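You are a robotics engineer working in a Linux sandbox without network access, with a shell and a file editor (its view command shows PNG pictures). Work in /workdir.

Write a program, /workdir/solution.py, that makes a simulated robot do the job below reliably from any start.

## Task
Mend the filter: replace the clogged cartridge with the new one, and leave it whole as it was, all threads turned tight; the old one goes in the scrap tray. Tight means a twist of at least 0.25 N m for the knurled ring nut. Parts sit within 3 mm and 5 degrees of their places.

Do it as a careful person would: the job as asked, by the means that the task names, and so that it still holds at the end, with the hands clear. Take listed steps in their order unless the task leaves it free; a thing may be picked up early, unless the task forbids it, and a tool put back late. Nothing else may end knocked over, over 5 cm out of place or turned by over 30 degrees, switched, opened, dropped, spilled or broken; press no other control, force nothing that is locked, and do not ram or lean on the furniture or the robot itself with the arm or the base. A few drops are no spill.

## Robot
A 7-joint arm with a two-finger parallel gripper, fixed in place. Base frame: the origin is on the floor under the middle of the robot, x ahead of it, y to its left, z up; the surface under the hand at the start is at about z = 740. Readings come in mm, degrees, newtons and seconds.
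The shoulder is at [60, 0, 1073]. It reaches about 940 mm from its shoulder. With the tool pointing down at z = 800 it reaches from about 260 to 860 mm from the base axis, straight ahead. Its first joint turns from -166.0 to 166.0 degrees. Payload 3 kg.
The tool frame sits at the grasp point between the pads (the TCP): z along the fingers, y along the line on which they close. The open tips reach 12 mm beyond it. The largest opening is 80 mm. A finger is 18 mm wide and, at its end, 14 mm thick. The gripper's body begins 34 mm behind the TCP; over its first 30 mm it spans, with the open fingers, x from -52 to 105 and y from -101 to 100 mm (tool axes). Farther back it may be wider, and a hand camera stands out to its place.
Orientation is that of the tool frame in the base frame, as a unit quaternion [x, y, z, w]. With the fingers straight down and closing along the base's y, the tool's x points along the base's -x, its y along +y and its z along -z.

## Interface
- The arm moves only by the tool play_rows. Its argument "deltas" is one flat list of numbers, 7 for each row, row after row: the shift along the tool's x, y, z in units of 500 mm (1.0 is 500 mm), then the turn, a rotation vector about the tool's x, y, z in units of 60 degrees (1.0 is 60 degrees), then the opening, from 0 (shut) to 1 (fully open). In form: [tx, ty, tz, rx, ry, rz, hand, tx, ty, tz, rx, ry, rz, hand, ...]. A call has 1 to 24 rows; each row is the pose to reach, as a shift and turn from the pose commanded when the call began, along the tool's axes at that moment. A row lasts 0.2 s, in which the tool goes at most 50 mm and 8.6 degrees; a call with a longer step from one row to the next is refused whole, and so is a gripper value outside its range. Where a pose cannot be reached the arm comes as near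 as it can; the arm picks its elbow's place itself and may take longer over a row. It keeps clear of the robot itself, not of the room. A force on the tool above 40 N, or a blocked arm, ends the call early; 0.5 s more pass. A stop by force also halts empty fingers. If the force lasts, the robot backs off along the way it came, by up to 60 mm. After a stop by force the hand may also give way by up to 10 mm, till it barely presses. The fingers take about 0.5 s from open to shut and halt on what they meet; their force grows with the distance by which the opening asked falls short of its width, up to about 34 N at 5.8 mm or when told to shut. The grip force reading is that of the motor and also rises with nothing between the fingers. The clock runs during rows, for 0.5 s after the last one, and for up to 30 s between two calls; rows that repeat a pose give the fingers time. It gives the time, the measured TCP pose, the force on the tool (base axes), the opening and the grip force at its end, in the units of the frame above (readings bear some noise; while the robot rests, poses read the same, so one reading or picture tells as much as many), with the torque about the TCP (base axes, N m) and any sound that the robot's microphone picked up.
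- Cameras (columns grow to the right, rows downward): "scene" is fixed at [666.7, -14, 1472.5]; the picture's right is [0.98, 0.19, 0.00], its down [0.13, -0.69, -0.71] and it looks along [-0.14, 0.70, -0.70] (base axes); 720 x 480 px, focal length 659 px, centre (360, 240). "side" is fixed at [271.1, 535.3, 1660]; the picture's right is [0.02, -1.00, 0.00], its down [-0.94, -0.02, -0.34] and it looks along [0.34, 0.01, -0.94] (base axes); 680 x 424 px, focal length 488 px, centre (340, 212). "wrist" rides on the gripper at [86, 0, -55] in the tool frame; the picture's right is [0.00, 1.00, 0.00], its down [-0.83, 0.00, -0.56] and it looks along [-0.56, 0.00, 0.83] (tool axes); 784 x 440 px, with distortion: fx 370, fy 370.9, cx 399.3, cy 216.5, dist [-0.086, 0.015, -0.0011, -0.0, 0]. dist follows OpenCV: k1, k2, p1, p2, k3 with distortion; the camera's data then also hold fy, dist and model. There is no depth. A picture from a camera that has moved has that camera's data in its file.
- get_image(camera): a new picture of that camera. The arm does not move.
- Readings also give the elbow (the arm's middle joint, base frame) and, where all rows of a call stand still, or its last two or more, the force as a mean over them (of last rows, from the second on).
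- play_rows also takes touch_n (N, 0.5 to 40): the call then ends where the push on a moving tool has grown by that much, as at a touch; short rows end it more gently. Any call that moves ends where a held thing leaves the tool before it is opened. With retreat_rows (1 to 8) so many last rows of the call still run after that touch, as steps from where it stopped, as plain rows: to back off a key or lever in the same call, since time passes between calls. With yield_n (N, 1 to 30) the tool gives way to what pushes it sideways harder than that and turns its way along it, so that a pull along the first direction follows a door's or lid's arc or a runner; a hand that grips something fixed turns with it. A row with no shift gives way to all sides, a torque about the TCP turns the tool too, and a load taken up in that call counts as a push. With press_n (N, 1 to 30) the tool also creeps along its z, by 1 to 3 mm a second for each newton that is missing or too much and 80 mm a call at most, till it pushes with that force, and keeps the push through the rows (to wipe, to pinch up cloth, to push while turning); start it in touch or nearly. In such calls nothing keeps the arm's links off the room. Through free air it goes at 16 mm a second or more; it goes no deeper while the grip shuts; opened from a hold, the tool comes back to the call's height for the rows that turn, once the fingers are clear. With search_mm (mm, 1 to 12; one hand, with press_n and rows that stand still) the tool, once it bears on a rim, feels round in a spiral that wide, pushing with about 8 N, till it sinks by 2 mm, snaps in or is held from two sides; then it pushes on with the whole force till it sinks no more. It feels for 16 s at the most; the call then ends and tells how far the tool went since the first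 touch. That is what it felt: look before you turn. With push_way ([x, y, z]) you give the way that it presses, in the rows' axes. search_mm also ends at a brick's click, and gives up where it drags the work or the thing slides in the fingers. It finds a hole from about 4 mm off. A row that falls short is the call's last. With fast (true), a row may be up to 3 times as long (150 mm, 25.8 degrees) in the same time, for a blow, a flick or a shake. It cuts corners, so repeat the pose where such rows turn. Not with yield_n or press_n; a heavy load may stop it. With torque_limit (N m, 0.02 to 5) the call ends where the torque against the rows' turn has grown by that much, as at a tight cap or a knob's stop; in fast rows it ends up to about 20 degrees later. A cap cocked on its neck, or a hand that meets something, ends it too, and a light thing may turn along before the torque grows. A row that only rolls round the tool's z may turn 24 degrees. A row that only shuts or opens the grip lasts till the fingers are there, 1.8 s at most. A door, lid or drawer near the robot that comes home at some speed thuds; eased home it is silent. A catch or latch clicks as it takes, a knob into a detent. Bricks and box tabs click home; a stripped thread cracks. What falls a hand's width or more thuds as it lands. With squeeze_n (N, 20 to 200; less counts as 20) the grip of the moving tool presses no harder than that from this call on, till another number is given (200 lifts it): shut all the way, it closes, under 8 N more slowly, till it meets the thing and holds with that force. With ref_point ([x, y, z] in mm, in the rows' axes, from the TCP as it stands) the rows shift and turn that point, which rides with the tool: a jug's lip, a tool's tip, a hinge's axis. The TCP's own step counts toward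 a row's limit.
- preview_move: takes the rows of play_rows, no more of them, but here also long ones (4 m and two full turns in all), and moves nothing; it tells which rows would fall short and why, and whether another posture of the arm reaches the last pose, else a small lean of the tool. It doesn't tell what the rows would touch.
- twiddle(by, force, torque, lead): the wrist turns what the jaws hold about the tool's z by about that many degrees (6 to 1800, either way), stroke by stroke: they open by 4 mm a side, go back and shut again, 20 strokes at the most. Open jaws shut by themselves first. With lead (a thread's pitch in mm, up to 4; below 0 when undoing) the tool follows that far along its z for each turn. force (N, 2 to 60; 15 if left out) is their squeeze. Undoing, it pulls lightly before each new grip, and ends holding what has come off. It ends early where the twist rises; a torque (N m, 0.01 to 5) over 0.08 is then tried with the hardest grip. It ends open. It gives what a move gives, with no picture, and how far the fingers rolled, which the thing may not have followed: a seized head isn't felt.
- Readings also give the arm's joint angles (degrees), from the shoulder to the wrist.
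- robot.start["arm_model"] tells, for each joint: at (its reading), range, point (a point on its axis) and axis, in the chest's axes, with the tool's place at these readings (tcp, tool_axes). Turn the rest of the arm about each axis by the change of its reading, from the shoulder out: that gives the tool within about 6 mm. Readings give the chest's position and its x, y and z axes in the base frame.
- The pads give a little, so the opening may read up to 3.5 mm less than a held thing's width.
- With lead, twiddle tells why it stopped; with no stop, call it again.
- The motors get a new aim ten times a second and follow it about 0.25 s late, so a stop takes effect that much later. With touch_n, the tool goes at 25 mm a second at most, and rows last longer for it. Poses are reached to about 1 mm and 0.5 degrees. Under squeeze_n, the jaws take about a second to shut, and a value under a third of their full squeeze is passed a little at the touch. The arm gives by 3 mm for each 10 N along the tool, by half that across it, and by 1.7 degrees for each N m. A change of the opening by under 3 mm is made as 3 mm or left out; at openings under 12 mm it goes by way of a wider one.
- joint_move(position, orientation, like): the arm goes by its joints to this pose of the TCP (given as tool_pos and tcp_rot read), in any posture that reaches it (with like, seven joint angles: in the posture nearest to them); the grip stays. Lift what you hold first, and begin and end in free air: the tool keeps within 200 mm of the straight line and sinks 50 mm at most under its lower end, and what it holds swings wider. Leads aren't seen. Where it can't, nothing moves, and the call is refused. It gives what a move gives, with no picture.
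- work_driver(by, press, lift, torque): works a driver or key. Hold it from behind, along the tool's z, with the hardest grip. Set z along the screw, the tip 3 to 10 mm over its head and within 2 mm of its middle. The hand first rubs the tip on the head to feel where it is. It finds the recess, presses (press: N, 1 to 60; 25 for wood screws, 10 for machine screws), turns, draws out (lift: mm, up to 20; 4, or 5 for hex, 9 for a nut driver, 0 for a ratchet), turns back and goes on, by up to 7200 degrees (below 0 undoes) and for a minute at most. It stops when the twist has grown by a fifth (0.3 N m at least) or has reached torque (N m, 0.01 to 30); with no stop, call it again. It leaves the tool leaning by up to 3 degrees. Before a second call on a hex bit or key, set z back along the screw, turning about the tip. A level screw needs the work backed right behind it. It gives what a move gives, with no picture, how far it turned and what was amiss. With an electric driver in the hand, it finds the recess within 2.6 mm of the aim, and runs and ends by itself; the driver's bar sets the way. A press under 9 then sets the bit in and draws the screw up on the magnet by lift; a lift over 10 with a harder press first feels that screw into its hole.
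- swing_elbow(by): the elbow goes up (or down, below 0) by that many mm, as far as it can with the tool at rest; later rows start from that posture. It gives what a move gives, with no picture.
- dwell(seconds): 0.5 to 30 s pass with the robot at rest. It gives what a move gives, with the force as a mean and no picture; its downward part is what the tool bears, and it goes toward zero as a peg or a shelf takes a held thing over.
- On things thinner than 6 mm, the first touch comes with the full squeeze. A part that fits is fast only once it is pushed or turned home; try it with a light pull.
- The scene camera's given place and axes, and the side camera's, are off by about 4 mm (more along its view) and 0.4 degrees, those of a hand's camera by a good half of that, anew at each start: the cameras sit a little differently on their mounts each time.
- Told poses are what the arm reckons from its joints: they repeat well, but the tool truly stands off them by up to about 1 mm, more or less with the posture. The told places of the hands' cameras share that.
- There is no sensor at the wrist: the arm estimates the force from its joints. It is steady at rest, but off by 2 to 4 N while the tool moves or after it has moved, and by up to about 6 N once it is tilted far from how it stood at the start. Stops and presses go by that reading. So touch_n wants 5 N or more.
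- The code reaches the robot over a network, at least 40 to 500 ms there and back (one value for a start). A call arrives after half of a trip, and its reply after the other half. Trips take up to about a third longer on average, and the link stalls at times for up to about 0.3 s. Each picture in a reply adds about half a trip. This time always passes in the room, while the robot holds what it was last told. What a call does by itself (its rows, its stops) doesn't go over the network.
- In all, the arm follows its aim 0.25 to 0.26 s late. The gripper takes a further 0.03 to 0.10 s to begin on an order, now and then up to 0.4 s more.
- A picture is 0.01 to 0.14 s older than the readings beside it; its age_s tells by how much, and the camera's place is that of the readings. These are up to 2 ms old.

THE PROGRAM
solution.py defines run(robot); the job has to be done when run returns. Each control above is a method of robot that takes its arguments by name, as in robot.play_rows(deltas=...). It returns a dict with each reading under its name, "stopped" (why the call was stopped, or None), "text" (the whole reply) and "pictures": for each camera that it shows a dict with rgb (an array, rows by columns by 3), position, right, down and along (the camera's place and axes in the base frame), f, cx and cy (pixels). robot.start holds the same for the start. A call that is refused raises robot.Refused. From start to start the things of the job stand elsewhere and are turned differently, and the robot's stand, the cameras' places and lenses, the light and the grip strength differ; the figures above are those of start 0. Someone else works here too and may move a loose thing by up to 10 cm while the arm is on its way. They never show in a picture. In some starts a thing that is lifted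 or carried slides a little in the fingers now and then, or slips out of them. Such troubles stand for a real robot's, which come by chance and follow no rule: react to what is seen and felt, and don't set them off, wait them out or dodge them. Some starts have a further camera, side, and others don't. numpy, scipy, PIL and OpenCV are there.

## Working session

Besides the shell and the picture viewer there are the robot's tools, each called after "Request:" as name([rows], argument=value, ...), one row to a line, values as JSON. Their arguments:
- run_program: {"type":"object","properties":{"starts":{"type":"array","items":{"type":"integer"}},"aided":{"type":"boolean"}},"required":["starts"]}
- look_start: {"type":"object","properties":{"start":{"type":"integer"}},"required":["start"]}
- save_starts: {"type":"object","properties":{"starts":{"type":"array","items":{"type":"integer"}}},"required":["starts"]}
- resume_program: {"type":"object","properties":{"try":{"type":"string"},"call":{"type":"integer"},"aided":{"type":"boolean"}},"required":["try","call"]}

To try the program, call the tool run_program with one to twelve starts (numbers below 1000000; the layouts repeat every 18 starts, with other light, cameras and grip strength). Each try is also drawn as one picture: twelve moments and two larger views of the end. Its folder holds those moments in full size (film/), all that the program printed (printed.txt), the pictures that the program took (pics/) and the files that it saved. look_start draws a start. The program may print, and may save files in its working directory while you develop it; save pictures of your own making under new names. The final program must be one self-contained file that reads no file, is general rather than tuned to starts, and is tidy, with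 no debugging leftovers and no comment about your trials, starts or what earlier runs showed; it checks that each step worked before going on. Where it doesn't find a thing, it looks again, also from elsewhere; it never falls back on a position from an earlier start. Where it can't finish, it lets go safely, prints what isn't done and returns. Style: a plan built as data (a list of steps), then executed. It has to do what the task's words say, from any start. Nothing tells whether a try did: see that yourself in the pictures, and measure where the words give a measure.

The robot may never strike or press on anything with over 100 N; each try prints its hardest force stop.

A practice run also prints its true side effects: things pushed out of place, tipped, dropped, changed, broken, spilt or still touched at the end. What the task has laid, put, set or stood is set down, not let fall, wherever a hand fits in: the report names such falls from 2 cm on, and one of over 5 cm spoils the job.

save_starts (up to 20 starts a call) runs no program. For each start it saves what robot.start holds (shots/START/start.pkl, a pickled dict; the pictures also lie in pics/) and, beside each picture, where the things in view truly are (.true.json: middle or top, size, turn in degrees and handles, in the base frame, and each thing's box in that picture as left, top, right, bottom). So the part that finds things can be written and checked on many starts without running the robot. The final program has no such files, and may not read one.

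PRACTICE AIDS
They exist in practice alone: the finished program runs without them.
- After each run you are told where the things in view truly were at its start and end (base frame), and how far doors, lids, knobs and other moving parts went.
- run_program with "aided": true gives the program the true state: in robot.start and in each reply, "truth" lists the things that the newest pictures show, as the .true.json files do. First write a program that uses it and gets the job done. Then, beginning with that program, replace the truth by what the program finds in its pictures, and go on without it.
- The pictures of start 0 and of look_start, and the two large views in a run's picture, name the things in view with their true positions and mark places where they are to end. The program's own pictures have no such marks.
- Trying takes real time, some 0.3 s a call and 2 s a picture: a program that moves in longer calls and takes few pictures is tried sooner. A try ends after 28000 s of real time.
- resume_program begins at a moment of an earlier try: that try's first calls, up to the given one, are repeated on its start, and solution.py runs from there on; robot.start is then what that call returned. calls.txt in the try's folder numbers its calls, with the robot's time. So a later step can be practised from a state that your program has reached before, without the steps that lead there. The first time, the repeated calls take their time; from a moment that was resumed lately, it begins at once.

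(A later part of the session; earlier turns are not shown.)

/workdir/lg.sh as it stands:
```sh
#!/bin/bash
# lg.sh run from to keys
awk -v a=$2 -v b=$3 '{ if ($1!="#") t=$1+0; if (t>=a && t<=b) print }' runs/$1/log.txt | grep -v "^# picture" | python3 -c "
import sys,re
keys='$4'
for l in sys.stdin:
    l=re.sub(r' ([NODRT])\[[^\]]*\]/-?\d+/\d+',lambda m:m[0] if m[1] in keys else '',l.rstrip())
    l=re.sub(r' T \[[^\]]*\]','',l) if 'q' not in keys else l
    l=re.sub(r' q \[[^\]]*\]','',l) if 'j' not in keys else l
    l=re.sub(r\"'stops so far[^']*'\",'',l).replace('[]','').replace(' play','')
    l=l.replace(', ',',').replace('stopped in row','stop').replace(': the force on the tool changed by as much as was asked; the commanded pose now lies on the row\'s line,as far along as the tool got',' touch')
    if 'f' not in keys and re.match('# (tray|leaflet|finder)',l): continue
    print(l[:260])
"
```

```bash
cd /workdir && for s in 9 15 1; do echo "== $s"; ./lg.sh 016_start$s 0 70 f | head -40 | cut -c1-200; done
```

```text
== 9
# step find the filter
5.6 [543.6,434.1,1050.8,221.9,0.0] d [-0.1,0.6,0.6] F [-0.8,-0.6,1.4] w 80.2 g 0.1 
# filter [636.9 513.6 740. ] 233.5 0.11464608450028105
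12.5 [490.0,-0.2,1050.8,180.0,0.0] d [0.3,-0.4,0.2] F [0.1,0.3,0.0] w 80.2 g 0.0 
19.7 [545.9,431.5,1050.8,221.6,0.0] d [-0.3,0.4,0.0] F [-1.0,-0.3,0.2] w 80.2 g 0.0 
# filter [636.6 509.  740. ] 36.0 0.0940208965339703
29.0 [389.4,-276.6,1050.8,140.0,0.0] d [0.5,-0.5,-0.5] F [0.0,-0.2,-0.6] w 80.2 g 0.1 
38.4 [547.2,430.0,1050.8,221.4,0.0] d [0.2,0.9,0.3] F [-0.4,-0.8,0.1] w 80.2 g 0.1 
# filter [575.7 512.7 736. ] 293.5 0.19453272048423417
46.4 [490.0,-0.2,1050.8,180.0,0.0] d [0.1,-0.1,-0.4] F [0.3,0.6,1.2] w 80.2 g 0.1 
55.7 [497.1,432.8,1050.8,224.7,0.0] d [-0.4,0.3,0.2] F [0.1,-0.7,-0.9] w 80.2 g 0.0 
# filter [577.  512.7 736. ] 294.0 0.1919147248558484
64.9 [389.4,276.2,1050.8,220.0,0.0] d [-0.5,0.0,0.2] F [-1.0,0.0,0.5] w 80.2 g 0.0 
== 15
# step find the filter
4.3 [549.1,428.5,1083.3,221.2,0.0] d [0.0,-0.1,-0.2] F [-2.8,0.2,-4.9] w 80.0 g 0.0 
# filter [627.1 508.5 740. ] 246.5 0.11232688881597057
9.6 [490.2,0.1,1083.3,180.0,0.0] d [-0.2,-0.4,-0.3] F [-3.7,2.5,-2.6] w 80.0 g 0.1 
15.3 [544.0,434.2,1083.3,221.9,0.0] d [-0.1,0.9,0.0] F [-3.2,1.2,-3.5] w 80.0 g 0.1 
# filter [626.3 510.  740. ] 247.5 0.10703259267321155
23.1 [389.6,-276.3,1083.3,140.0,0.0] d [-0.8,-0.3,0.1] F [-1.6,1.3,-2.4] w 80.0 g 0.0 
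31.1 [542.9,435.4,1083.3,222.0,0.0] d [-0.2,0.8,0.9] F [-4.9,1.0,-3.6] w 80.0 g 0.1 
# filter [629.6 513.2 740. ] 246.8 0.1027035944251713
38.1 [490.2,0.1,1083.3,180.0,0.0] d [-0.2,-0.9,0.1] F [-3.3,2.1,-2.7] w 80.0 g 0.0 
45.5 [543.3,435.0,1083.3,222.0,0.0] d [0.0,-0.0,-0.4] F [-3.2,0.4,-0.4] w 80.0 g 0.1 
# filter [623.6 504.7 740. ] 247.5 0.10487734441849182
52.6 [389.6,276.5,1083.3,220.0,0.0] d [-0.2,0.3,-0.4] F [-2.1,2.3,-1.8] w 80.0 g 0.1 
60.2 [543.3,435.0,1083.3,222.0,0.0] d [0.5,0.5,-0.6] F [-1.4,1.6,-3.2] w 80.0 g 0.1 
# filter [628.6 512.5 740. ] 245.0 0.11675262525700124
69.6 [490.2,0.1,1083.3,180.0,0.0] d [-0.1,-0.2,-0.1] F [-4.8,1.3,-1.2] w 80.0 g 0.0 
# trouble the filter is nowhere to be seen
# step find the filter
== 1
# step find the filter
3.7 [542.2,-0.1,1050.0,180.0,0.0] d [0.6,-0.7,-0.3] F [1.2,0.3,-0.2] w 79.9 g 0.0 
# filter [654.1   4.7 739. ] 195.0 0.2284012280487738
# tray 3.27 [673.8 144.3 739. ]
# leaflet 0.73 [621.7 -73.8 739. ]
# finder new 6 | 0.00 [656.4   5.8 816.5] 0 | 2.27 [536.5 -57.  766.5] 0 | 1.04 [645.1 -45.  754. ] -22
# step measure the filter
9.6 [542.2,-0.1,1050.0,180.0,0.0] d [0.5,-0.6,-0.2] F [1.2,0.3,0.4] w 79.9 g 0.0 
12.0 [623.1,120.6,1049.0,192.1,0.0] d [-0.1,-0.3,-0.7] F [1.1,-0.4,-0.7] w 79.9 g 0.1 
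17.4 [654.1,4.7,908.0,225.5,0.0] d [-0.1,-0.3,0.0] F [0.9,-0.1,-1.2] w 79.9 g 0.1 
21.6 [654.1,4.7,908.0,145.5,0.0] d [-0.0,0.4,0.4] F [2.3,-0.2,-0.2] w 79.9 g 0.0 
# refined [655.1   2.9 720.5] 191.25
23.8 [655.1,2.9,886.5,145.5,0.0] d [-0.5,-0.0,0.0] F [1.1,0.4,-0.1] w 79.9 g 0.1 
25.4 [654.9,2.9,886.5,145.5,0.0] d [-0.1,0.1,0.2] F [1.4,0.2,0.2] w 0.0 g 22.4 
26.9 [655.1,2.9,870.5,145.5,0.0] d [0.4,0.2,-0.2] F [2.1,-0.4,1.1] w 0.0 g 22.7 {'touch_n': 6.0}
31.5 [655.1,2.9,842.5,145.5,0.0] d [0.3,0.2,-0.4] F [1.7,-1.9,1.8] w 0.0 g 21.8 {'touch_n': 6.0}
32.5 [655.1,2.9,867.5,145.5,0.0] d [0.5,0.1,-0.7] F [1.6,-0.8,-0.5] w 0.0 g 21.8 
# trouble the dome is not where it showed
35.8 [655.1,2.9,895.5,145.5,0.0] d [0.2,0.1,0.4] F [2.4,0.1,-1.3] w 0.0 g 22.2 
39.4 [629.8,130.5,1030.5,192.9,0.0] d [0.1,-0.1,0.5] F [1.7,-0.7,-1.3] w 0.0 g 22.7 
# step measure the filter
40.9 [629.8,130.4,1030.8,192.9,0.0] d [0.2,0.1,-0.0] F [1.4,-0.6,-1.0] w 79.9 g 0.1 
42.5 [631.7,120.6,1030.5,191.9,0.0] d [-0.1,0.1,0.3] F [1.2,2.0,-1.0] w 79.9 g 0.1 
47.8 [655.1,2.9,895.5,225.3,0.0] d [0.2,-0.3,-0.1] F [1.2,0.1,-0.8] w 79.9 g 0.1 
52.1 [655.1,2.9,895.5,145.3,0.0] d [0.6,-0.2,-0.3] F [1.5,0.1,0.8] w 79.9 g 0.1 
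# refined [655.6  -1.3 720. ] 191.25
54.2 [655.6,-1.3,886.0,145.3,0.0] d [-0.1,0.3,-0.8] F [1.7,-0.2,0.9] w 79.9 g 0.1 
55.7 [655.6,-1.2,885.6,145.3,0.0] d [-0.1,0.2,-0.2] F [1.6,-0.3,0.9] w 0.0 g 23.1 
57.2 [655.6,-1.3,870.0,145.3,0.0] d [0.5,0.2,0.1] F [1.5,0.0,0.7] w 0.0 g 22.7 {'touch_n': 6.0}
61.8 [655.6,-1.3,842.0,145.3,0.0] d [-0.2,-0.2,-0.4] F [0.1,-0.3,0.7] w 0.0 g 23.2 {'touch_n': 6.0}
62.7 [655.6,-1.3,867.0,145.3,0.0] d [-0.6,0.4,-0.4] F [2.0,0.4,-1.0] w 0.0 g 23.0 
# trouble the dome is not where it showed
66.2 [655.6,-1.3,895.0,145.3,0.0] d [-0.1,-0.1,0.2] F [2.1,0.8,-1.2] w 0.0 g 22.5 
69.6 [630.3,126.2,1030.0,192.5,0.0] d [-0.5,-0.0,0.7] F [1.2,0.1,-0.6] w 0.0 g 22.3 
# step measure the filter
```

```bash
cd /workdir && cat pk.py; python3 pk.py v/a.png 3 0.8 'runs/016_start15/p00[1-6]*.pkl' 'runs/016_start1/p00[1-6]*.pkl'
```

```text
import sys,pickle,cv2,numpy as np,glob
# pk.py out cols scale pattern[:crop] ...
out,cols,sc=sys.argv[1],int(sys.argv[2]),float(sys.argv[3])
ims=[]
for a in sys.argv[4:]:
    f,*c=a.split(':')
    for g in sorted(glob.glob(f)):
        im=pickle.load(open(g,'rb'))['pic']['rgb'][:,:,::-1].copy()
        if c:
            x0,y0,x1,y1=map(int,c[0].split(',')); im=im[y0:y1,x0:x1]
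        im=cv2.resize(im,None,fx=sc,fy=sc,interpolation=cv2.INTER_CUBIC if sc>1 else cv2.INTER_AREA)
        cv2.putText(im,g.split('/')[-2][4:]+' '+g.split('/')[-1][:-4],(3,12),0,.42,(255,0,255),1)
        ims.append(im)
H=max(i.shape[0] for i in ims);W=max(i.shape[1] for i in ims)
rows=-(-len(ims)//cols)
g=np.zeros((rows*H,cols*W,3),np.uint8)
for k,i in enumerate(ims): g[k//cols*H:k//cols*H+i.shape[0],k%cols*W:k%cols*W+i.shape[1]]=i
cv2.imwrite(out,g)
```

View /workdir/v/a.png

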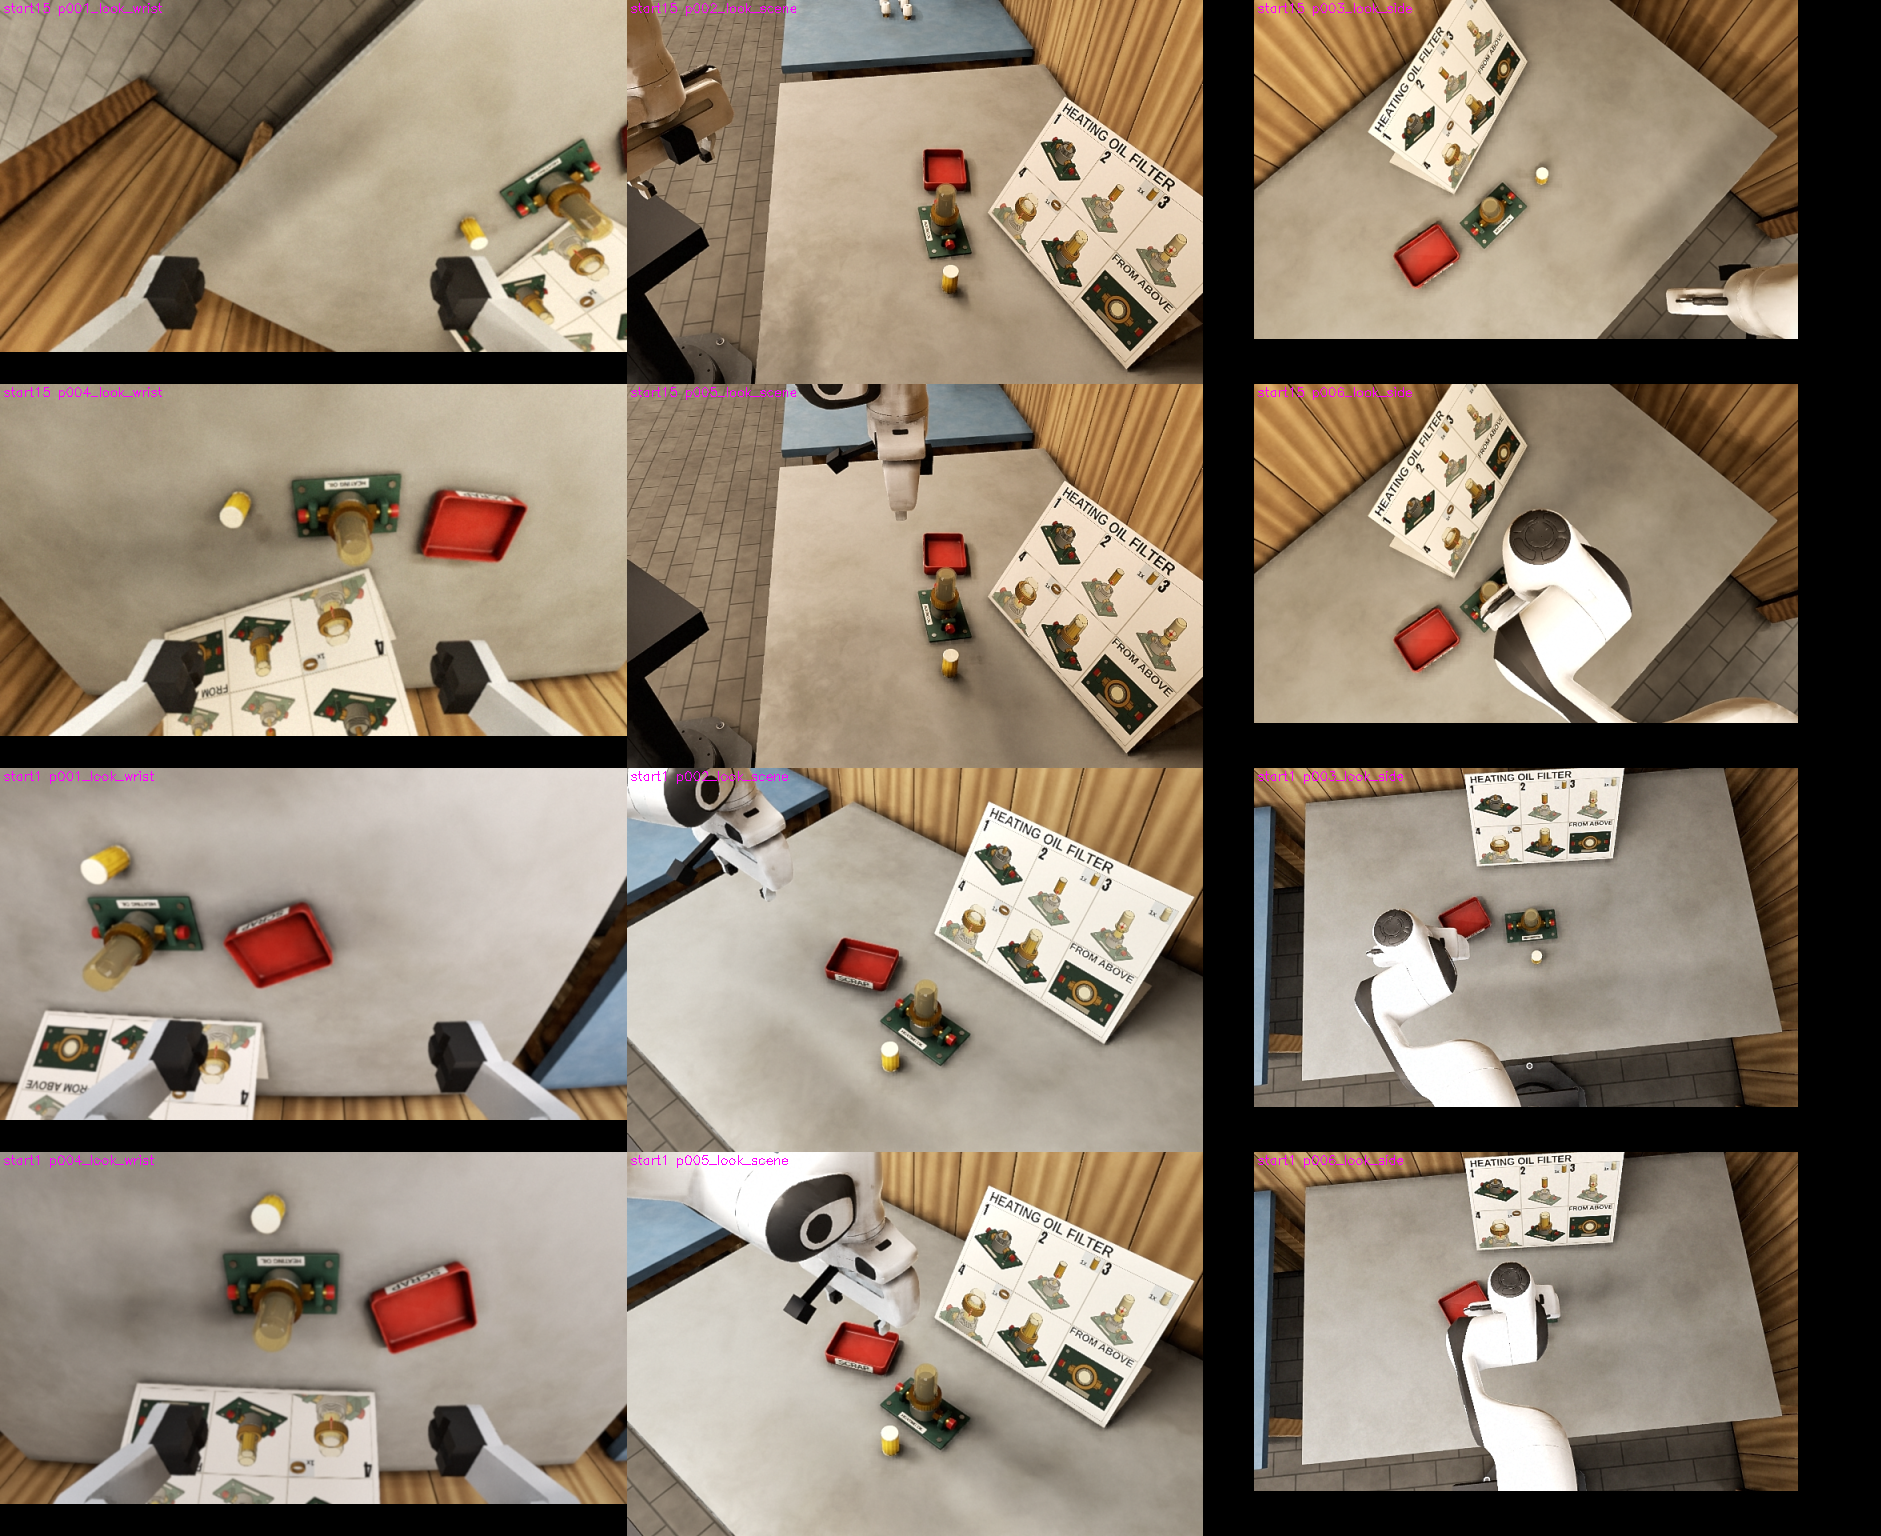

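```bash
cd /workdir && cat > tw.sh <<'EOF'
#!/bin/bash
n=$(grep -n "TWIST" runs/$1/log.txt | tail -${3:-1} | head -1 | cut -d: -f1); sed -n "$((n-$2)),$((n+1))p" runs/$1/log.txt | python3 -c "
import sys,re
for l in sys.stdin:
    l=re.sub(r' ([NODT])\[[^\]]*\]/-?\d+/\d+','',l.rstrip()); l=re.sub(r'\[\"stopped.*',' STOP',l); l=re.sub(r\"\['stopped.*\",' STOP',l)
    print(l.replace(', ',',')[:250])
"
EOF
chmod +x tw.sh; ./tw.sh 016_start16 18; ./tw.sh 016_start14 12; grep -n "trouble" runs/016_start10/log.txt
```

```text
772.7 play [658.6,380.9,796.4,367.3,55.0] d [0.2,0.8,-0.1] F [1.0,0.4,1.3] T [0.05,0.16,-0.17] w 72.0 g 0.0 q [88,90,-77,102,-49,-29,-46]  R[665,382,794]/30/0
778.5 play [659.4,384.8,796.2,328.3,55.0] d [0.4,0.3,0.4] F [0.8,2.5,1.5] T [0.32,0.34,-0.38] w 59.4 g 40.0 q [73,59,-39,93,-40,33,-61] {'torque_limit': 0.35} R[665,382,794]/-9/0
780.8 play [658.6,380.9,796.2,367.3,55.0] d [0.0,0.2,-0.1] F [0.1,-0.6,0.5] T [0.05,0.23,-0.11] w 72.5 g 0.0 q [88,89,-76,102,-48,-29,-47]  R[665,382,794]/-9/0
785.3 play [659.4,384.8,796.0,328.3,55.0] d [-1.1,-1.4,0.3] F [-0.1,2.2,0.5] T [-0.02,0.29,-0.43] w 58.8 g 38.6 q [78,61,-49,101,-55,10,-55] {'torque_limit': 0.35} R[665,382,793]/-26/0  STOP
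787.2 play [658.6,380.9,796.1,367.3,55.0] d [-0.5,-0.0,-0.3] F [0.6,-0.1,-0.6] T [0.22,0.15,0.03] w 71.6 g 0.0 q [88,91,-77,101,-50,-30,-44]  R[665,382,793]/-26/0
788.4 play [658.6,381.4,796.1,363.3,55.0] d [-0.5,0.6,0.4] F [1.6,-1.2,-0.1] T [0.09,0.3,0.08] w 71.6 g 0.0 q [87,83,-72,102,-53,-22,-47]  R[665,382,793]/-26/0
789.5 play [658.6,381.8,796.1,359.3,55.0] d [-0.1,-0.2,-0.4] F [0.6,-0.9,-0.8] T [0.18,0.2,0.0] w 71.6 g 0.0 q [85,77,-67,101,-57,-14,-47]  R[665,382,793]/-26/0
790.7 play [658.6,382.2,796.1,355.3,55.0] d [-0.1,-0.2,-0.2] F [0.9,0.2,-0.7] T [0.18,0.15,-0.01] w 71.6 g 0.0 q [83,70,-60,101,-58,-5,-50]  R[665,382,793]/-26/0
792.7 play [658.6,382.3,796.1,353.8,55.0] d [-0.3,0.2,-0.3] F [-0.7,-1.0,0.5] T [-0.36,0.22,-0.09] w 59.4 g 40.3 q [82,68,-59,101,-58,-3,-50]  R[665,382,793]/-27/0
793.7 play [658.6,382.5,796.1,352.3,55.0] d [-0.0,0.1,-0.3] F [0.3,-2.6,0.2] T [0.2,0.23,0.58] w 59.4 g 40.2 q [81,67,-57,101,-58,-1,-52]  R[665,382,793]/-28/0
794.6 play [658.6,382.6,796.1,351.5,55.0] d [0.6,0.0,-0.2] F [0.6,-2.4,0.0] T [-0.03,0.29,0.31] w 59.4 g 40.1 q [81,66,-56,101,-57,0,-52]  R[665,382,793]/-28/0
795.6 play [658.6,382.7,796.1,350.0,55.0] d [0.2,0.2,-0.3] F [-0.3,-0.7,0.3] T [0.15,0.16,-0.06] w 59.2 g 40.0 q [80,64,-53,101,-56,3,-54]  R[665,382,793]/-28/0
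796.5 play [658.7,382.9,796.1,348.5,55.0] d [-0.8,0.1,-0.4] F [-0.5,-1.2,-0.1] T [0.34,0.19,0.13] w 59.0 g 39.0 q [79,63,-52,101,-55,5,-55]  R[665,382,793]/-28/0
797.5 play [658.7,383.0,796.0,347.0,55.0] d [-0.8,0.2,-0.3] F [-3.4,-1.3,0.0] T [0.32,0.2,0.08] w 59.0 g 38.4 q [78,62,-51,101,-54,8,-56]  R[665,382,793]/-28/0
798.5 play [658.7,383.2,796.0,345.5,55.0] d [-1.2,0.3,-0.2] F [-4.9,-1.7,0.6] T [0.24,0.28,0.14] w 58.8 g 37.8 q [78,62,-50,101,-53,10,-56]  R[665,382,793]/-28/0
799.5 play [658.8,383.4,796.0,344.0,55.0] d [-0.8,0.1,-0.3] F [-3.1,-2.3,0.4] T [0.45,0.09,0.38] w 58.6 g 36.6 q [77,61,-49,100,-52,12,-57]  R[665,382,793]/-28/0
800.4 play [658.8,383.5,796.0,342.5,55.0] d [-0.6,-0.0,-0.3] F [-1.0,-2.0,0.2] T [0.22,0.14,0.59] w 58.6 g 37.1 q [77,61,-48,100,-51,13,-58]  R[665,382,793]/-28/0
801.4 play [658.9,383.6,796.0,341.7,55.0] d [-0.5,-0.1,-0.3] F [-0.8,-2.3,0.3] T [0.28,0.23,0.64] w 58.6 g 36.8 q [77,61,-47,100,-51,14,-58]  R[665,382,793]/-28/0
# TWIST [0.08,0.0,-0.01] [-0.11  0.56  0.29 -0.08  0.11  0.06  0.12  0.36  0.57  0.62] -33
803.7 play [661.8,387.0,796.0,297.3,55.0] d [-0.5,0.3,0.2] F [1.3,1.2,0.7] T [0.32,0.05,-0.18] w 71.6 g 0.1 q [64,70,-32,64,-21,71,-60]  R[665,382,793]/-28/0
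888.2 play [658.9,380.1,796.7,367.2,55.0] d [0.0,0.7,-0.3] F [2.3,-1.8,-1.3] T [0.54,0.15,0.05] w 72.0 g 0.1 q [87,89,-76,102,-48,-29,-47]  R[665,382,794]/42/0
894.5 play [659.7,384.0,796.4,328.2,55.0] d [0.8,-0.5,0.3] F [3.6,-0.5,-2.6] T [0.67,-0.34,0.02] w 58.8 g 42.8 q [73,60,-40,94,-40,32,-61] {'torque_limit': 0.35} R[665,382,794]/3/0
897.1 play [658.9,380.1,796.4,367.2,55.0] d [-0.2,0.0,-0.5] F [1.4,-1.8,0.1] T [0.51,0.26,0.01] w 72.0 g 0.1 q [87,88,-75,102,-48,-28,-49]  R[665,382,794]/3/0
900.4 play [659.7,384.0,796.2,328.2,55.0] d [-1.0,-3.1,0.8] F [-1.2,-0.2,0.0] T [0.47,-0.11,-0.56] w 59.4 g 43.0 q [84,71,-62,102,-55,-7,-52] {'torque_limit': 0.35} R[665,382,793]/-8/0  STOP
902.3 play [658.9,380.1,796.4,367.2,55.0] d [0.6,0.3,-0.4] F [1.4,0.0,0.3] T [0.4,0.19,-0.05] w 72.2 g 0.0 q [87,86,-73,103,-44,-27,-55]  R[665,382,793]/-8/0
903.8 play [658.8,380.5,796.4,363.2,55.0] d [0.4,0.1,-0.3] F [1.8,-1.9,-1.0] T [0.59,0.27,0.03] w 72.2 g 0.2 q [86,80,-68,104,-44,-20,-59]  R[665,382,793]/-8/0
905.2 play [658.8,380.9,796.4,359.2,55.0] d [0.7,-0.2,-0.4] F [0.3,0.3,-1.3] T [0.54,-0.09,-0.14] w 72.2 g 0.0 q [85,76,-65,104,-46,-13,-58]  R[665,382,793]/-8/0
906.6 play [658.8,381.3,796.4,355.2,55.0] d [0.3,-0.0,-0.2] F [1.9,-0.4,-0.8] T [0.51,-0.01,-0.15] w 72.2 g 0.0 q [84,71,-61,104,-47,-6,-59]  R[665,382,793]/-8/0
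908.9 play [658.8,381.5,796.4,353.7,55.0] d [0.3,-0.5,-0.1] F [1.4,-2.5,-0.9] T [0.36,0.02,0.5] w 59.4 g 43.6 q [84,71,-61,104,-47,-6,-59]  R[665,382,793]/-8/0
910.1 play [658.8,381.6,796.4,352.9,55.0] d [0.4,-0.5,-0.1] F [0.5,-1.0,-1.2] T [-0.07,-0.08,0.04] w 59.4 g 43.4 q [84,70,-60,104,-47,-4,-59]  R[665,382,793]/-9/0
911.4 play [658.9,381.7,796.4,351.4,55.0] d [0.2,-0.6,0.0] F [1.3,-2.9,-0.7] T [0.6,-0.07,0.82] w 59.4 g 43.5 q [83,70,-59,103,-47,-3,-59]  R[665,382,793]/-9/0
912.7 play [658.9,381.8,796.3,350.6,55.0] d [0.4,-0.6,0.1] F [-0.5,-4.0,-0.5] T [0.43,-0.05,0.85] w 59.6 g 44.0 q [83,69,-58,103,-47,-2,-60]  R[665,382,793]/-10/0
# TWIST [0.03,-0.14,-0.15] [0.59 0.13 0.91 0.94] 9
916.3 play [662.1,386.2,796.3,297.2,55.0] d [0.3,0.1,0.8] F [-1.6,-0.3,-0.7] T [0.43,-0.31,-0.12] w 71.6 g 0.1 q [66,71,-37,64,-17,70,-62]  R[665,382,793]/-10/0
305:# trouble stopped in row 7: the held thing left the tool; the commanded pose is now the measured one
```

```bash
cd /workdir && sed -n 292,400p runs/016_start10/log.txt | grep -v "^# picture" > /tmp/x.txt; mkdir -p runs/tmp; cp /tmp/x.txt runs/tmp/log.txt; ./lg.sh tmp 0 2000 DR | cut -c1-230; grep -n "passed its limit" runs/016_start10/log.txt | cut -c1-400
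```

```text
476.1 [462.2,249.8,863.2,301.8,0.0] d [-0.1,-0.2,0.1] F [-2.0,-0.1,-1.5] w 79.9 g 0.1  D[460,249,777]/-92/0 R[460,249,749]/154/0 
477.3 [462.1,249.7,863.2,301.8,0.0] d [-0.0,-0.3,0.0] F [-1.9,-0.3,-1.5] w 65.9 g 0.1  D[460,249,777]/-92/0 R[460,249,749]/154/0 
478.4 [462.2,249.8,838.2,301.8,0.0] d [0.2,-0.3,0.7] F [-1.3,-0.3,-0.3] w 65.9 g 0.1  D[460,249,777]/-92/0 R[460,249,749]/154/0 
480.8 [462.2,249.8,793.2,301.8,0.0] d [-0.5,-0.1,-0.1] F [0.0,-0.2,0.4] w 65.9 g 0.1 {'touch_n': 8.0} D[460,249,777]/-92/0 R[460,249,749]/154/0 
487.4 [462.2,249.8,793.2,301.8,0.0] d [-0.5,-0.1,-0.1] F [0.2,-0.1,0.5] w 41.9 g 21.8  D[461,250,777]/-92/0 R[460,249,749]/154/0 
488.6 [462.2,249.8,793.2,301.8,0.0] d [-0.5,-0.1,-0.1] F [0.2,0.0,0.6] w 65.9 g 0.0  D[461,249,777]/-92/0 R[460,249,749]/154/0 
491.8 [462.2,249.8,793.2,211.8,0.0] d [0.4,-0.6,0.3] F [0.0,-0.8,-0.5] w 65.9 g 0.1  D[461,249,777]/-92/0 R[460,249,749]/154/0 
493.6 [462.2,249.8,793.2,211.8,0.0] d [0.0,-0.3,0.3] F [0.7,-0.6,-0.1] w 41.9 g 22.1  D[461,249,777]/-92/0 R[460,249,749]/154/0 
494.9 [462.2,249.8,808.2,211.8,0.0] d [-0.6,-0.7,0.0] F [1.0,-0.3,-3.3] w 41.9 g 22.2 {'touch_n': 15.0} D[461,249,792]/-92/0 R[460,249,758]/154/0 
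496.1 [462.2,249.8,835.2,211.8,0.0] d [-0.4,-0.1,0.5] F [1.2,-1.0,-3.3] w 41.9 g 22.7  D[461,249,819]/-92/0 R[460,249,786]/154/0 
498.0 [591.0,250.0,925.2,211.8,0.0] d [-77.5,-1.0,-40.8] F [-0.5,-0.2,-1.6] w 0.0 g 17.3  D[507,251,777]/-89/0 R[508,250,749]/154/0 [,'stop 7: the held thing left the tool; the commanded pose is now the measured one']
# trouble stop 7: the held thing left the tool; the commanded pose is now the measured one
501.1 elbow [513.5,249.0,884.4,211.7,-0.2] d [-0.2,0.2,-0.1] F [-0.1,0.1,-1.5] w 0.0 g 17.4  D[507,251,777]/-89/0 R[508,250,749]/154/0 ['out of reach,approached as far as the arm can: row 1',]
503.5 [460.7,248.7,1050.2,211.8,0.0] d [-0.6,-0.5,0.7] F [-0.2,-0.8,-0.1] w 0.0 g 17.6  D[507,251,777]/-89/0 R[508,250,749]/154/0 
# step put the dome and its nut back
504.9 [460.4,248.4,1050.6,211.8,0.0] d [-0.2,-0.2,0.0] F [-0.1,-0.4,-0.2] w 79.9 g 0.0  D[507,251,777]/-89/0 R[508,250,749]/154/0 
508.3 [513.3,248.8,865.2,173.8,0.0] d [0.5,0.1,-0.4] F [-0.9,-0.2,-1.7] w 79.9 g 0.1  D[507,251,777]/-89/0 R[508,250,749]/154/0 
512.2 [513.3,248.8,885.2,253.8,0.0] d [-0.7,0.2,-0.4] F [0.5,-0.1,-0.5] w 79.9 g 0.1  D[507,251,777]/-89/0 R[508,250,749]/154/0 
519.2 [509.9,249.9,863.2,134.1,0.0] d [0.3,-0.0,0.1] F [-0.5,-0.1,-0.1] w 79.9 g 0.1  D[507,251,777]/-89/0 R[508,250,749]/154/0 
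520.4 [510.0,249.9,863.2,134.1,0.0] d [0.2,-0.1,0.0] F [-0.7,0.0,-0.2] w 65.9 g 0.0  D[507,251,777]/-89/0 R[508,250,749]/154/0 
521.4 [509.9,249.9,838.2,134.1,0.0] d [0.5,0.4,-0.2] F [0.4,0.7,-0.1] w 65.9 g 0.0  D[507,251,777]/-89/0 R[508,250,749]/154/0 
523.9 [509.9,249.9,793.2,134.1,0.0] d [0.1,-0.3,-0.5] F [-0.4,-0.5,-0.6] w 65.9 g 0.0 {'touch_n': 8.0} D[507,251,777]/-89/0 R[508,250,749]/154/0 
526.2 [509.9,249.9,793.2,134.1,0.0] d [0.0,-0.4,-0.6] F [-0.6,0.1,-0.1] w 40.8 g 22.0  D[508,251,777]/-89/0 R[508,250,749]/154/0 
527.4 [509.9,249.9,793.2,134.1,0.0] d [0.0,-0.4,-0.6] F [-0.6,0.0,-0.2] w 65.9 g 0.1  D[508,251,777]/-89/0 R[508,250,749]/154/0 
530.6 [509.9,249.9,793.2,224.1,0.0] d [0.1,-0.0,0.3] F [0.3,-0.3,-0.1] w 65.9 g 0.1  D[508,251,777]/-89/0 R[508,250,749]/154/0 
532.6 [509.9,249.9,793.2,224.1,0.0] d [0.2,-0.2,0.3] F [0.5,-0.3,-0.2] w 40.5 g 22.0  D[509,249,777]/-90/0 R[508,250,749]/153/0 
533.8 [509.9,249.9,808.2,224.1,0.0] d [-0.1,-0.5,-0.5] F [-0.3,0.7,-2.0] w 40.5 g 21.6 {'touch_n': 15.0} D[509,249,791]/-90/0 R[508,250,758]/153/0 
535.3 [509.9,249.9,845.2,224.1,0.0] d [-0.1,-0.2,0.4] F [-0.3,0.7,-1.5] w 40.5 g 22.2  D[509,249,829]/-91/0 R[508,250,796]/153/0 
538.5 [590.9,250.0,925.2,224.1,-0.0] d [0.6,-0.2,-0.6] F [-0.2,0.3,-1.5] w 40.5 g 22.0  D[591,250,908]/-91/0 R[589,250,875]/153/0 
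541.7 [590.9,250.0,876.5,224.1,-0.0] d [-0.1,0.1,0.2] F [-0.7,0.2,-1.3] w 40.5 g 21.9 {'touch_n': 6.0} D[590,250,861]/-91/0 R[589,250,827]/153/0 
# off [-0.24  0.04 33.2 ]
542.8 [591.1,250.0,870.5,224.1,-0.0] d [-0.3,0.1,0.2] F [-0.7,-0.1,-2.0] w 40.5 g 22.1 {'touch_n': 6.0} D[590,250,854]/-91/0 R[589,250,821]/153/0 
# off [-0.14  0.08 27.2 ]
543.8 [591.2,249.9,864.5,224.1,-0.0] d [-0.1,0.5,0.1] F [-0.7,0.5,-1.5] w 40.5 g 22.0 {'touch_n': 6.0} D[590,250,848]/-91/0 R[589,250,815]/153/0 
# off [ 0.16  0.38 21.1 ]
544.8 [591.1,249.6,859.5,224.1,-0.0] d [-0.3,0.2,-0.1] F [-1.0,-0.1,-1.9] w 40.5 g 22.1 {'touch_n': 6.0} D[590,250,843]/-91/0 R[589,250,810]/153/0 
# off [-0.24 -0.26 15.9 ]
548.1 [591.2,249.8,838.5,224.1,-0.0] d [-0.4,0.1,6.7] F [0.0,0.5,-0.1] w 40.5 g 21.6 {'touch_n': 6.0} D[589,249,827]/-91/1 R[590,250,804]/142/0 [,"stop 13 touch"]
# lowered dome dz 1.7
549.3 [590.8,249.9,845.2,224.2,0.1] d [0.0,0.0,0.0] F [-0.3,0.5,-0.5] w 65.6 g 0.0  D[590,250,827]/-91/0 R[590,250,804]/142/0 
550.3 [590.8,249.9,885.2,224.2,0.1] d [0.0,-0.5,-0.3] F [-0.5,-0.9,-1.1] w 65.6 g 0.2  D[590,250,827]/-91/0 R[590,250,804]/142/0 
551.7 [590.7,249.8,902.2,224.2,0.0] d [-0.1,-0.6,0.0] F [-1.2,-0.4,-0.4] w 65.6 g 0.1  D[590,250,827]/-91/0 R[590,250,804]/142/0 
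553.1 [590.7,249.5,902.2,224.2,0.0] d [0.1,-0.3,0.2] F [-1.0,-0.4,-0.4] w 0.0 g 17.4  D[590,250,827]/-91/0 R[590,250,804]/142/0 
554.5 [590.7,249.8,886.2,224.2,0.0] d [-0.1,-0.1,-0.1] F [-0.7,-0.6,-0.4] w 0.0 g 16.8 {'touch_n': 6.0} D[590,250,827]/-91/0 R[590,250,804]/142/0 
557.2 [590.7,249.8,866.2,224.2,0.0] d [0.1,0.5,10.0] F [-0.1,-1.1,1.4] w 0.0 g 17.2 {'touch_n': 6.0} D[590,250,827]/-90/0 R[590,250,804]/142/0 [,"stop 11 touch"]
558.0 [590.8,250.3,901.2,224.3,0.1] d [-0.3,-0.3,-0.7] F [-0.5,0.2,-1.2] w 0.0 g 17.5  D[590,250,827]/-90/0 R[590,250,804]/142/0 
# top dome 0.0
# step turn the ring nut tight
559.5 [590.8,250.3,901.2,224.3,0.1] d [-0.2,-0.1,-0.4] F [-0.5,0.5,-1.0] w 72.1 g 0.0  D[590,250,827]/-90/0 R[590,250,804]/142/0 
563.2 [573.4,296.7,907.5,290.2,55.0] d [0.5,0.1,-0.3] F [0.5,-1.5,-1.9] w 72.1 g 0.0  D[590,250,827]/-90/0 R[590,250,804]/142/0 
564.7 [575.2,292.0,832.5,290.2,55.0] d [0.4,0.1,0.1] F [-0.5,-0.5,-0.9] w 72.1 g 0.1  D[590,250,827]/-90/0 R[590,250,804]/142/0 
567.1 [588.6,255.4,807.5,290.2,55.0] d [-0.4,-0.0,-0.3] F [0.3,-1.6,-3.2] w 72.1 g 0.0 {'touch_n': 10.0} D[590,250,827]/-90/0 R[590,250,804]/142/0 
570.0 [584.7,249.8,807.5,360.2,55.0] d [-0.7,0.1,-0.4] F [-0.3,0.0,-2.4] w 72.1 g 0.0  D[590,250,827]/-90/0 R[590,250,804]/142/0 
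573.6 [588.6,255.4,807.1,290.2,55.0] d [-0.2,-0.6,-0.5] F [-1.9,-3.5,-0.8] w 59.4 g 21.5 {'torque_limit': 0.6} D[590,250,827]/-90/0 R[590,250,804]/72/0 
574.8 [588.6,255.4,811.1,290.2,55.0] d [-0.2,-0.6,-4.4] F [-2.1,-1.5,-17.9] w 59.4 g 21.8  D[590,250,827]/-90/0 R[590,250,804]/72/0 
575.8 [588.6,255.4,807.1,290.2,55.0] d [-0.2,-0.6,-0.4] F [-5.5,-3.4,-2.7] w 59.4 g 21.5  D[590,250,827]/-90/0 R[590,250,804]/72/0 
578.8 [584.7,249.8,807.1,360.2,55.0] d [-0.3,-0.2,0.2] F [0.2,0.6,-3.9] w 72.4 g 0.0  D[590,250,827]/-90/0 R[590,250,804]/72/0 
582.6 [588.6,255.4,806.7,290.2,55.0] d [-0.4,-0.4,0.0] F [-1.3,-0.2,-1.4] w 59.4 g 21.6 {'torque_limit': 0.6} D[590,250,827]/-90/0 R[590,250,804]/3/0 
585.6 [584.7,249.8,806.7,360.2,55.0] d [0.3,0.0,-0.2] F [-0.8,0.2,-2.9] w 72.4 g 0.1  D[590,250,827]/-90/0 R[590,250,804]/3/0 
589.1 [588.6,255.4,806.3,290.2,55.0] d [0.2,-1.2,-0.3] F [0.6,-3.4,-1.3] w 59.7 g 22.2 {'torque_limit': 0.6} D[590,250,827]/-90/0 R[590,250,803]/-68/0 
592.1 [584.7,249.8,806.3,360.2,55.0] d [-0.4,0.0,0.2] F [-0.9,1.3,-3.4] w 71.8 g 0.1  D[590,250,827]/-90/0 R[590,250,803]/-68/0 
595.7 [588.6,255.4,805.9,290.2,55.0] d [-0.1,-1.3,-0.3] F [-2.0,-3.9,-1.4] w 59.7 g 21.5 {'torque_limit': 0.6} D[590,250,827]/-90/0 R[590,250,803]/-138/0 
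598.7 [584.7,249.8,805.9,360.2,55.0] d [-0.0,0.1,-0.0] F [-0.4,0.5,-2.7] w 71.8 g 0.0  D[590,250,827]/-90/0 R[590,250,803]/-138/0 
602.1 [588.6,255.4,805.5,290.2,55.0] d [-0.0,-1.3,-0.1] F [-4.3,-4.2,-1.5] w 59.7 g 21.7 {'torque_limit': 0.6} D[590,250,827]/-90/0 R[590,250,803]/152/0 
605.2 [584.7,249.8,805.5,360.2,55.0] d [-0.4,0.0,-0.0] F [-1.4,1.0,-2.3] w 71.6 g 0.1  D[590,250,827]/-90/0 R[590,250,803]/152/0 
613.4 [588.6,255.4,805.1,290.2,55.0] d [-0.2,-1.2,0.1] F [-1.0,-4.3,0.5] w 59.7 g 21.5 {'torque_limit': 0.6} D[590,250,827]/-90/0 R[590,250,802]/82/0 
616.7 [584.7,249.8,805.1,360.2,55.0] d [0.3,-0.3,0.3] F [-0.8,0.3,-1.1] w 71.6 g 0.1  D[590,250,827]/-90/0 R[590,250,802]/82/0 
619.9 [588.6,255.4,804.8,290.2,55.0] d [-0.1,-1.5,0.2] F [-2.0,-4.1,0.4] w 59.1 g 22.1 {'torque_limit': 0.6} D[590,250,827]/-90/0 R[590,250,802]/11/0 
622.9 [584.7,249.8,804.8,360.2,55.0] d [-0.2,0.7,-0.3] F [-2.3,1.5,-3.3] w 72.1 g 0.1  D[590,250,827]/-90/0 R[590,250,802]/11/0 
626.6 [588.6,255.4,804.4,290.2,55.0] d [-0.1,-1.5,-0.3] F [-3.1,-3.2,-0.4] w 58.6 g 21.7 {'torque_limit': 0.6} D[590,250,827]/-90/0 R[590,250,801]/-59/0 
629.7 [584.7,249.8,804.4,360.2,55.0] d [0.3,-0.1,0.1] F [-0.5,0.4,-1.4] w 71.8 g 0.1  D[590,250,827]/-90/0 R[590,250,801]/-59/0 
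633.5 [588.6,255.4,804.0,290.2,55.0] d [-0.2,-1.2,0.0] F [-1.7,-3.7,0.2] w 59.4 g 21.8 {'torque_limit': 0.6} D[590,250,827]/-90/0 R[590,250,801]/-128/0 
637.2 [584.7,249.8,804.0,360.2,55.0] d [0.2,-0.3,0.1] F [-1.8,1.4,-2.6] w 72.4 g 0.0  D[590,250,827]/-90/0 R[590,250,801]/-128/0 
646.1 [588.6,255.4,803.6,290.2,55.0] d [-0.2,-1.2,-0.5] F [-0.4,-1.1,-1.2] w 59.4 g 21.4 {'torque_limit': 0.6} D[590,250,827]/-90/0 R[590,250,801]/162/0 [,'stop 13: the torque grew by the amount asked; the commanded pose is now th
649.1 [584.7,249.8,803.6,360.2,55.0] d [-0.4,0.2,-0.2] F [-1.8,1.4,-1.7] w 72.4 g 0.1  D[590,250,827]/-90/0 R[590,250,801]/162/0 
650.3 [584.7,250.2,803.6,356.2,55.0] d [0.5,-0.1,0.5] F [-1.8,0.3,-2.2] w 72.4 g 0.0  D[590,250,827]/-90/0 R[590,250,801]/162/0 
651.7 [584.8,250.6,803.6,352.2,55.0] d [0.5,-0.2,0.5] F [-0.8,0.0,-3.1] w 72.4 g 0.1  D[590,250,827]/-90/0 R[590,250,801]/162/0 
652.9 [584.8,251.0,803.6,348.2,55.0] d [0.5,0.3,0.1] F [-0.7,-0.1,-2.9] w 72.4 g 0.0  D[590,250,827]/-90/0 R[590,250,801]/162/0 
655.0 [584.9,251.2,803.6,346.7,55.0] d [0.3,-0.3,0.1] F [-0.7,-0.4,-3.1] w 59.4 g 21.7  D[590,250,827]/-90/0 R[590,250,801]/161/0 
656.0 [584.9,251.3,803.6,345.2,55.0] d [0.4,-0.3,0.1] F [-0.7,1.0,-2.9] w 59.4 g 21.5  D[590,250,827]/-90/0 R[590,250,801]/159/0 
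657.0 [585.0,251.5,803.6,343.7,55.0] d [0.3,-0.3,0.1] F [-0.6,0.4,-3.1] w 59.4 g 21.2  D[590,250,827]/-90/0 R[590,250,801]/158/0 
658.0 [585.0,251.6,803.6,342.2,55.0] d [0.4,-0.3,0.1] F [-0.5,0.9,-2.6] w 59.4 g 21.7  D[590,250,827]/-90/0 R[590,250,801]/156/0 
659.1 [585.0,251.8,803.5,340.7,55.0] d [0.4,-0.4,0.2] F [-0.2,0.6,-2.2] w 59.4 g 22.0  D[590,250,827]/-90/0 R[590,250,801]/155/0 
660.1 [585.1,251.9,803.5,339.2,55.0] d [0.4,-0.3,0.1] F [-1.3,-2.3,-2.8] w 59.4 g 21.6  D[590,250,827]/-90/0 R[590,250,801]/153/0 
661.1 [585.2,252.1,803.5,337.7,55.0] d [0.3,-0.4,0.1] F [-2.7,-2.4,-3.6] w 59.4 g 22.1  D[590,250,827]/-90/0 R[590,250,801]/152/0 
662.2 [585.2,252.2,803.5,336.2,55.0] d [0.4,-0.4,0.1] F [-2.4,-2.0,-3.1] w 59.4 g 22.0  D[590,250,827]/-90/0 R[590,250,801]/150/0 
663.2 [585.3,252.4,803.5,334.7,55.0] d [0.3,-0.4,0.5] F [-3.2,-1.7,-2.5] w 59.4 g 21.6  D[590,250,827]/-90/0 R[590,250,801]/149/0 
664.2 [585.4,252.5,803.5,333.2,55.0] d [0.3,-0.4,0.5] F [-2.8,-2.2,-2.9] w 59.4 g 22.4  D[590,250,827]/-90/0 R[590,250,801]/147/0 
665.2 [585.4,252.6,803.5,331.7,55.0] d [0.4,-0.4,0.5] F [-2.9,-3.0,-1.8] w 59.4 g 22.1  D[590,250,827]/-90/0 R[590,250,801]/146/0 
666.2 [585.5,252.8,803.5,330.2,55.0] d [0.3,-0.5,0.5] F [-2.6,-2.7,-1.8] w 59.4 g 22.2  D[590,250,827]/-90/0 R[590,250,801]/144/0 
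# TWIST [-0.28,-0.07,-0.09] [ 0.15  0.13  0.08  0.03 -0.03  0.13  0.29  0.13  0.16  0.05  0.14  0.13] 1312
668.2 [584.7,249.8,803.5,360.2,55.0] d [0.2,0.8,0.3] F [-0.5,1.1,-2.7] w 72.4 g 0.1  D[590,250,827]/-90/0 R[590,250,801]/144/0 
672.1 [588.6,255.4,803.1,290.2,55.0] d [0.1,-1.3,0.2] F [-2.2,-3.7,-0.8] w 59.1 g 21.8 {'torque_limit': 0.6} D[590,250,827]/-90/0 R[590,250,800]/75/0 
675.1 [584.7,249.8,803.1,360.2,55.0] d [0.3,0.7,0.8] F [-0.9,-0.3,-2.8] w 72.1 g 0.0  D[590,250,827]/-90/0 R[590,250,800]/74/0 
683.8 [588.6,255.4,802.7,290.2,55.0] d [-0.2,-1.3,-0.1] F [-1.9,-1.8,-1.4] w 59.4 g 21.8 {'torque_limit': 0.6} D[590,250,827]/-90/0 R[590,250,800]/5/0 [,'stop 13: the torque grew by the amount asked; the commanded pose is now the 
686.8 [584.7,249.8,802.7,360.2,55.0] d [-0.2,0.3,0.1] F [-1.7,0.6,-1.9] w 72.4 g 0.2  D[590,250,827]/-90/0 R[590,250,800]/5/0 
688.0 [584.7,250.2,802.7,356.2,55.0] d [0.3,0.4,0.2] F [-1.5,0.4,-2.0] w 72.4 g 0.0  D[590,250,827]/-90/0 R[590,250,800]/5/0 
689.2 [584.8,250.6,802.7,352.2,55.0] d [0.2,-0.2,0.2] F [-0.6,0.7,-3.1] w 72.4 g 0.0  D[590,250,827]/-90/0 R[590,250,800]/5/0 
690.4 [584.8,251.0,802.7,348.2,55.0] d [0.6,-0.0,0.3] F [-0.4,0.7,-3.5] w 72.4 g 0.1  D[590,250,827]/-90/0 R[590,250,800]/5/0 
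692.5 [584.9,251.2,802.7,346.7,55.0] d [0.4,-0.5,0.2] F [-0.2,-0.1,-4.0] w 59.4 g 21.6  D[590,250,827]/-90/0 R[590,250,800]/3/0 
180:334.9 play [584.7, 249.8, 807.5, 360.2, 55.0] d [-0.0, -0.5, 1.3] F [-0.3, -0.3, -3.3] T [0.29, -0.18, -0.24] w 59.4 g 22.4 q [90, 67, -57, 137, 1, -32, -109]  N[679, 233, 767]/116/0 O[590, 250, 817]/-90/0 D[591, 250, 827]/-98/0 R[590, 250, 805]/148/2 T[592, 420, 754]/-101/0 ['stops so far: 1, the hardest at 40 N', 'stopped in row 2: the force on the tool passed its limit at 40 N (the readings
```

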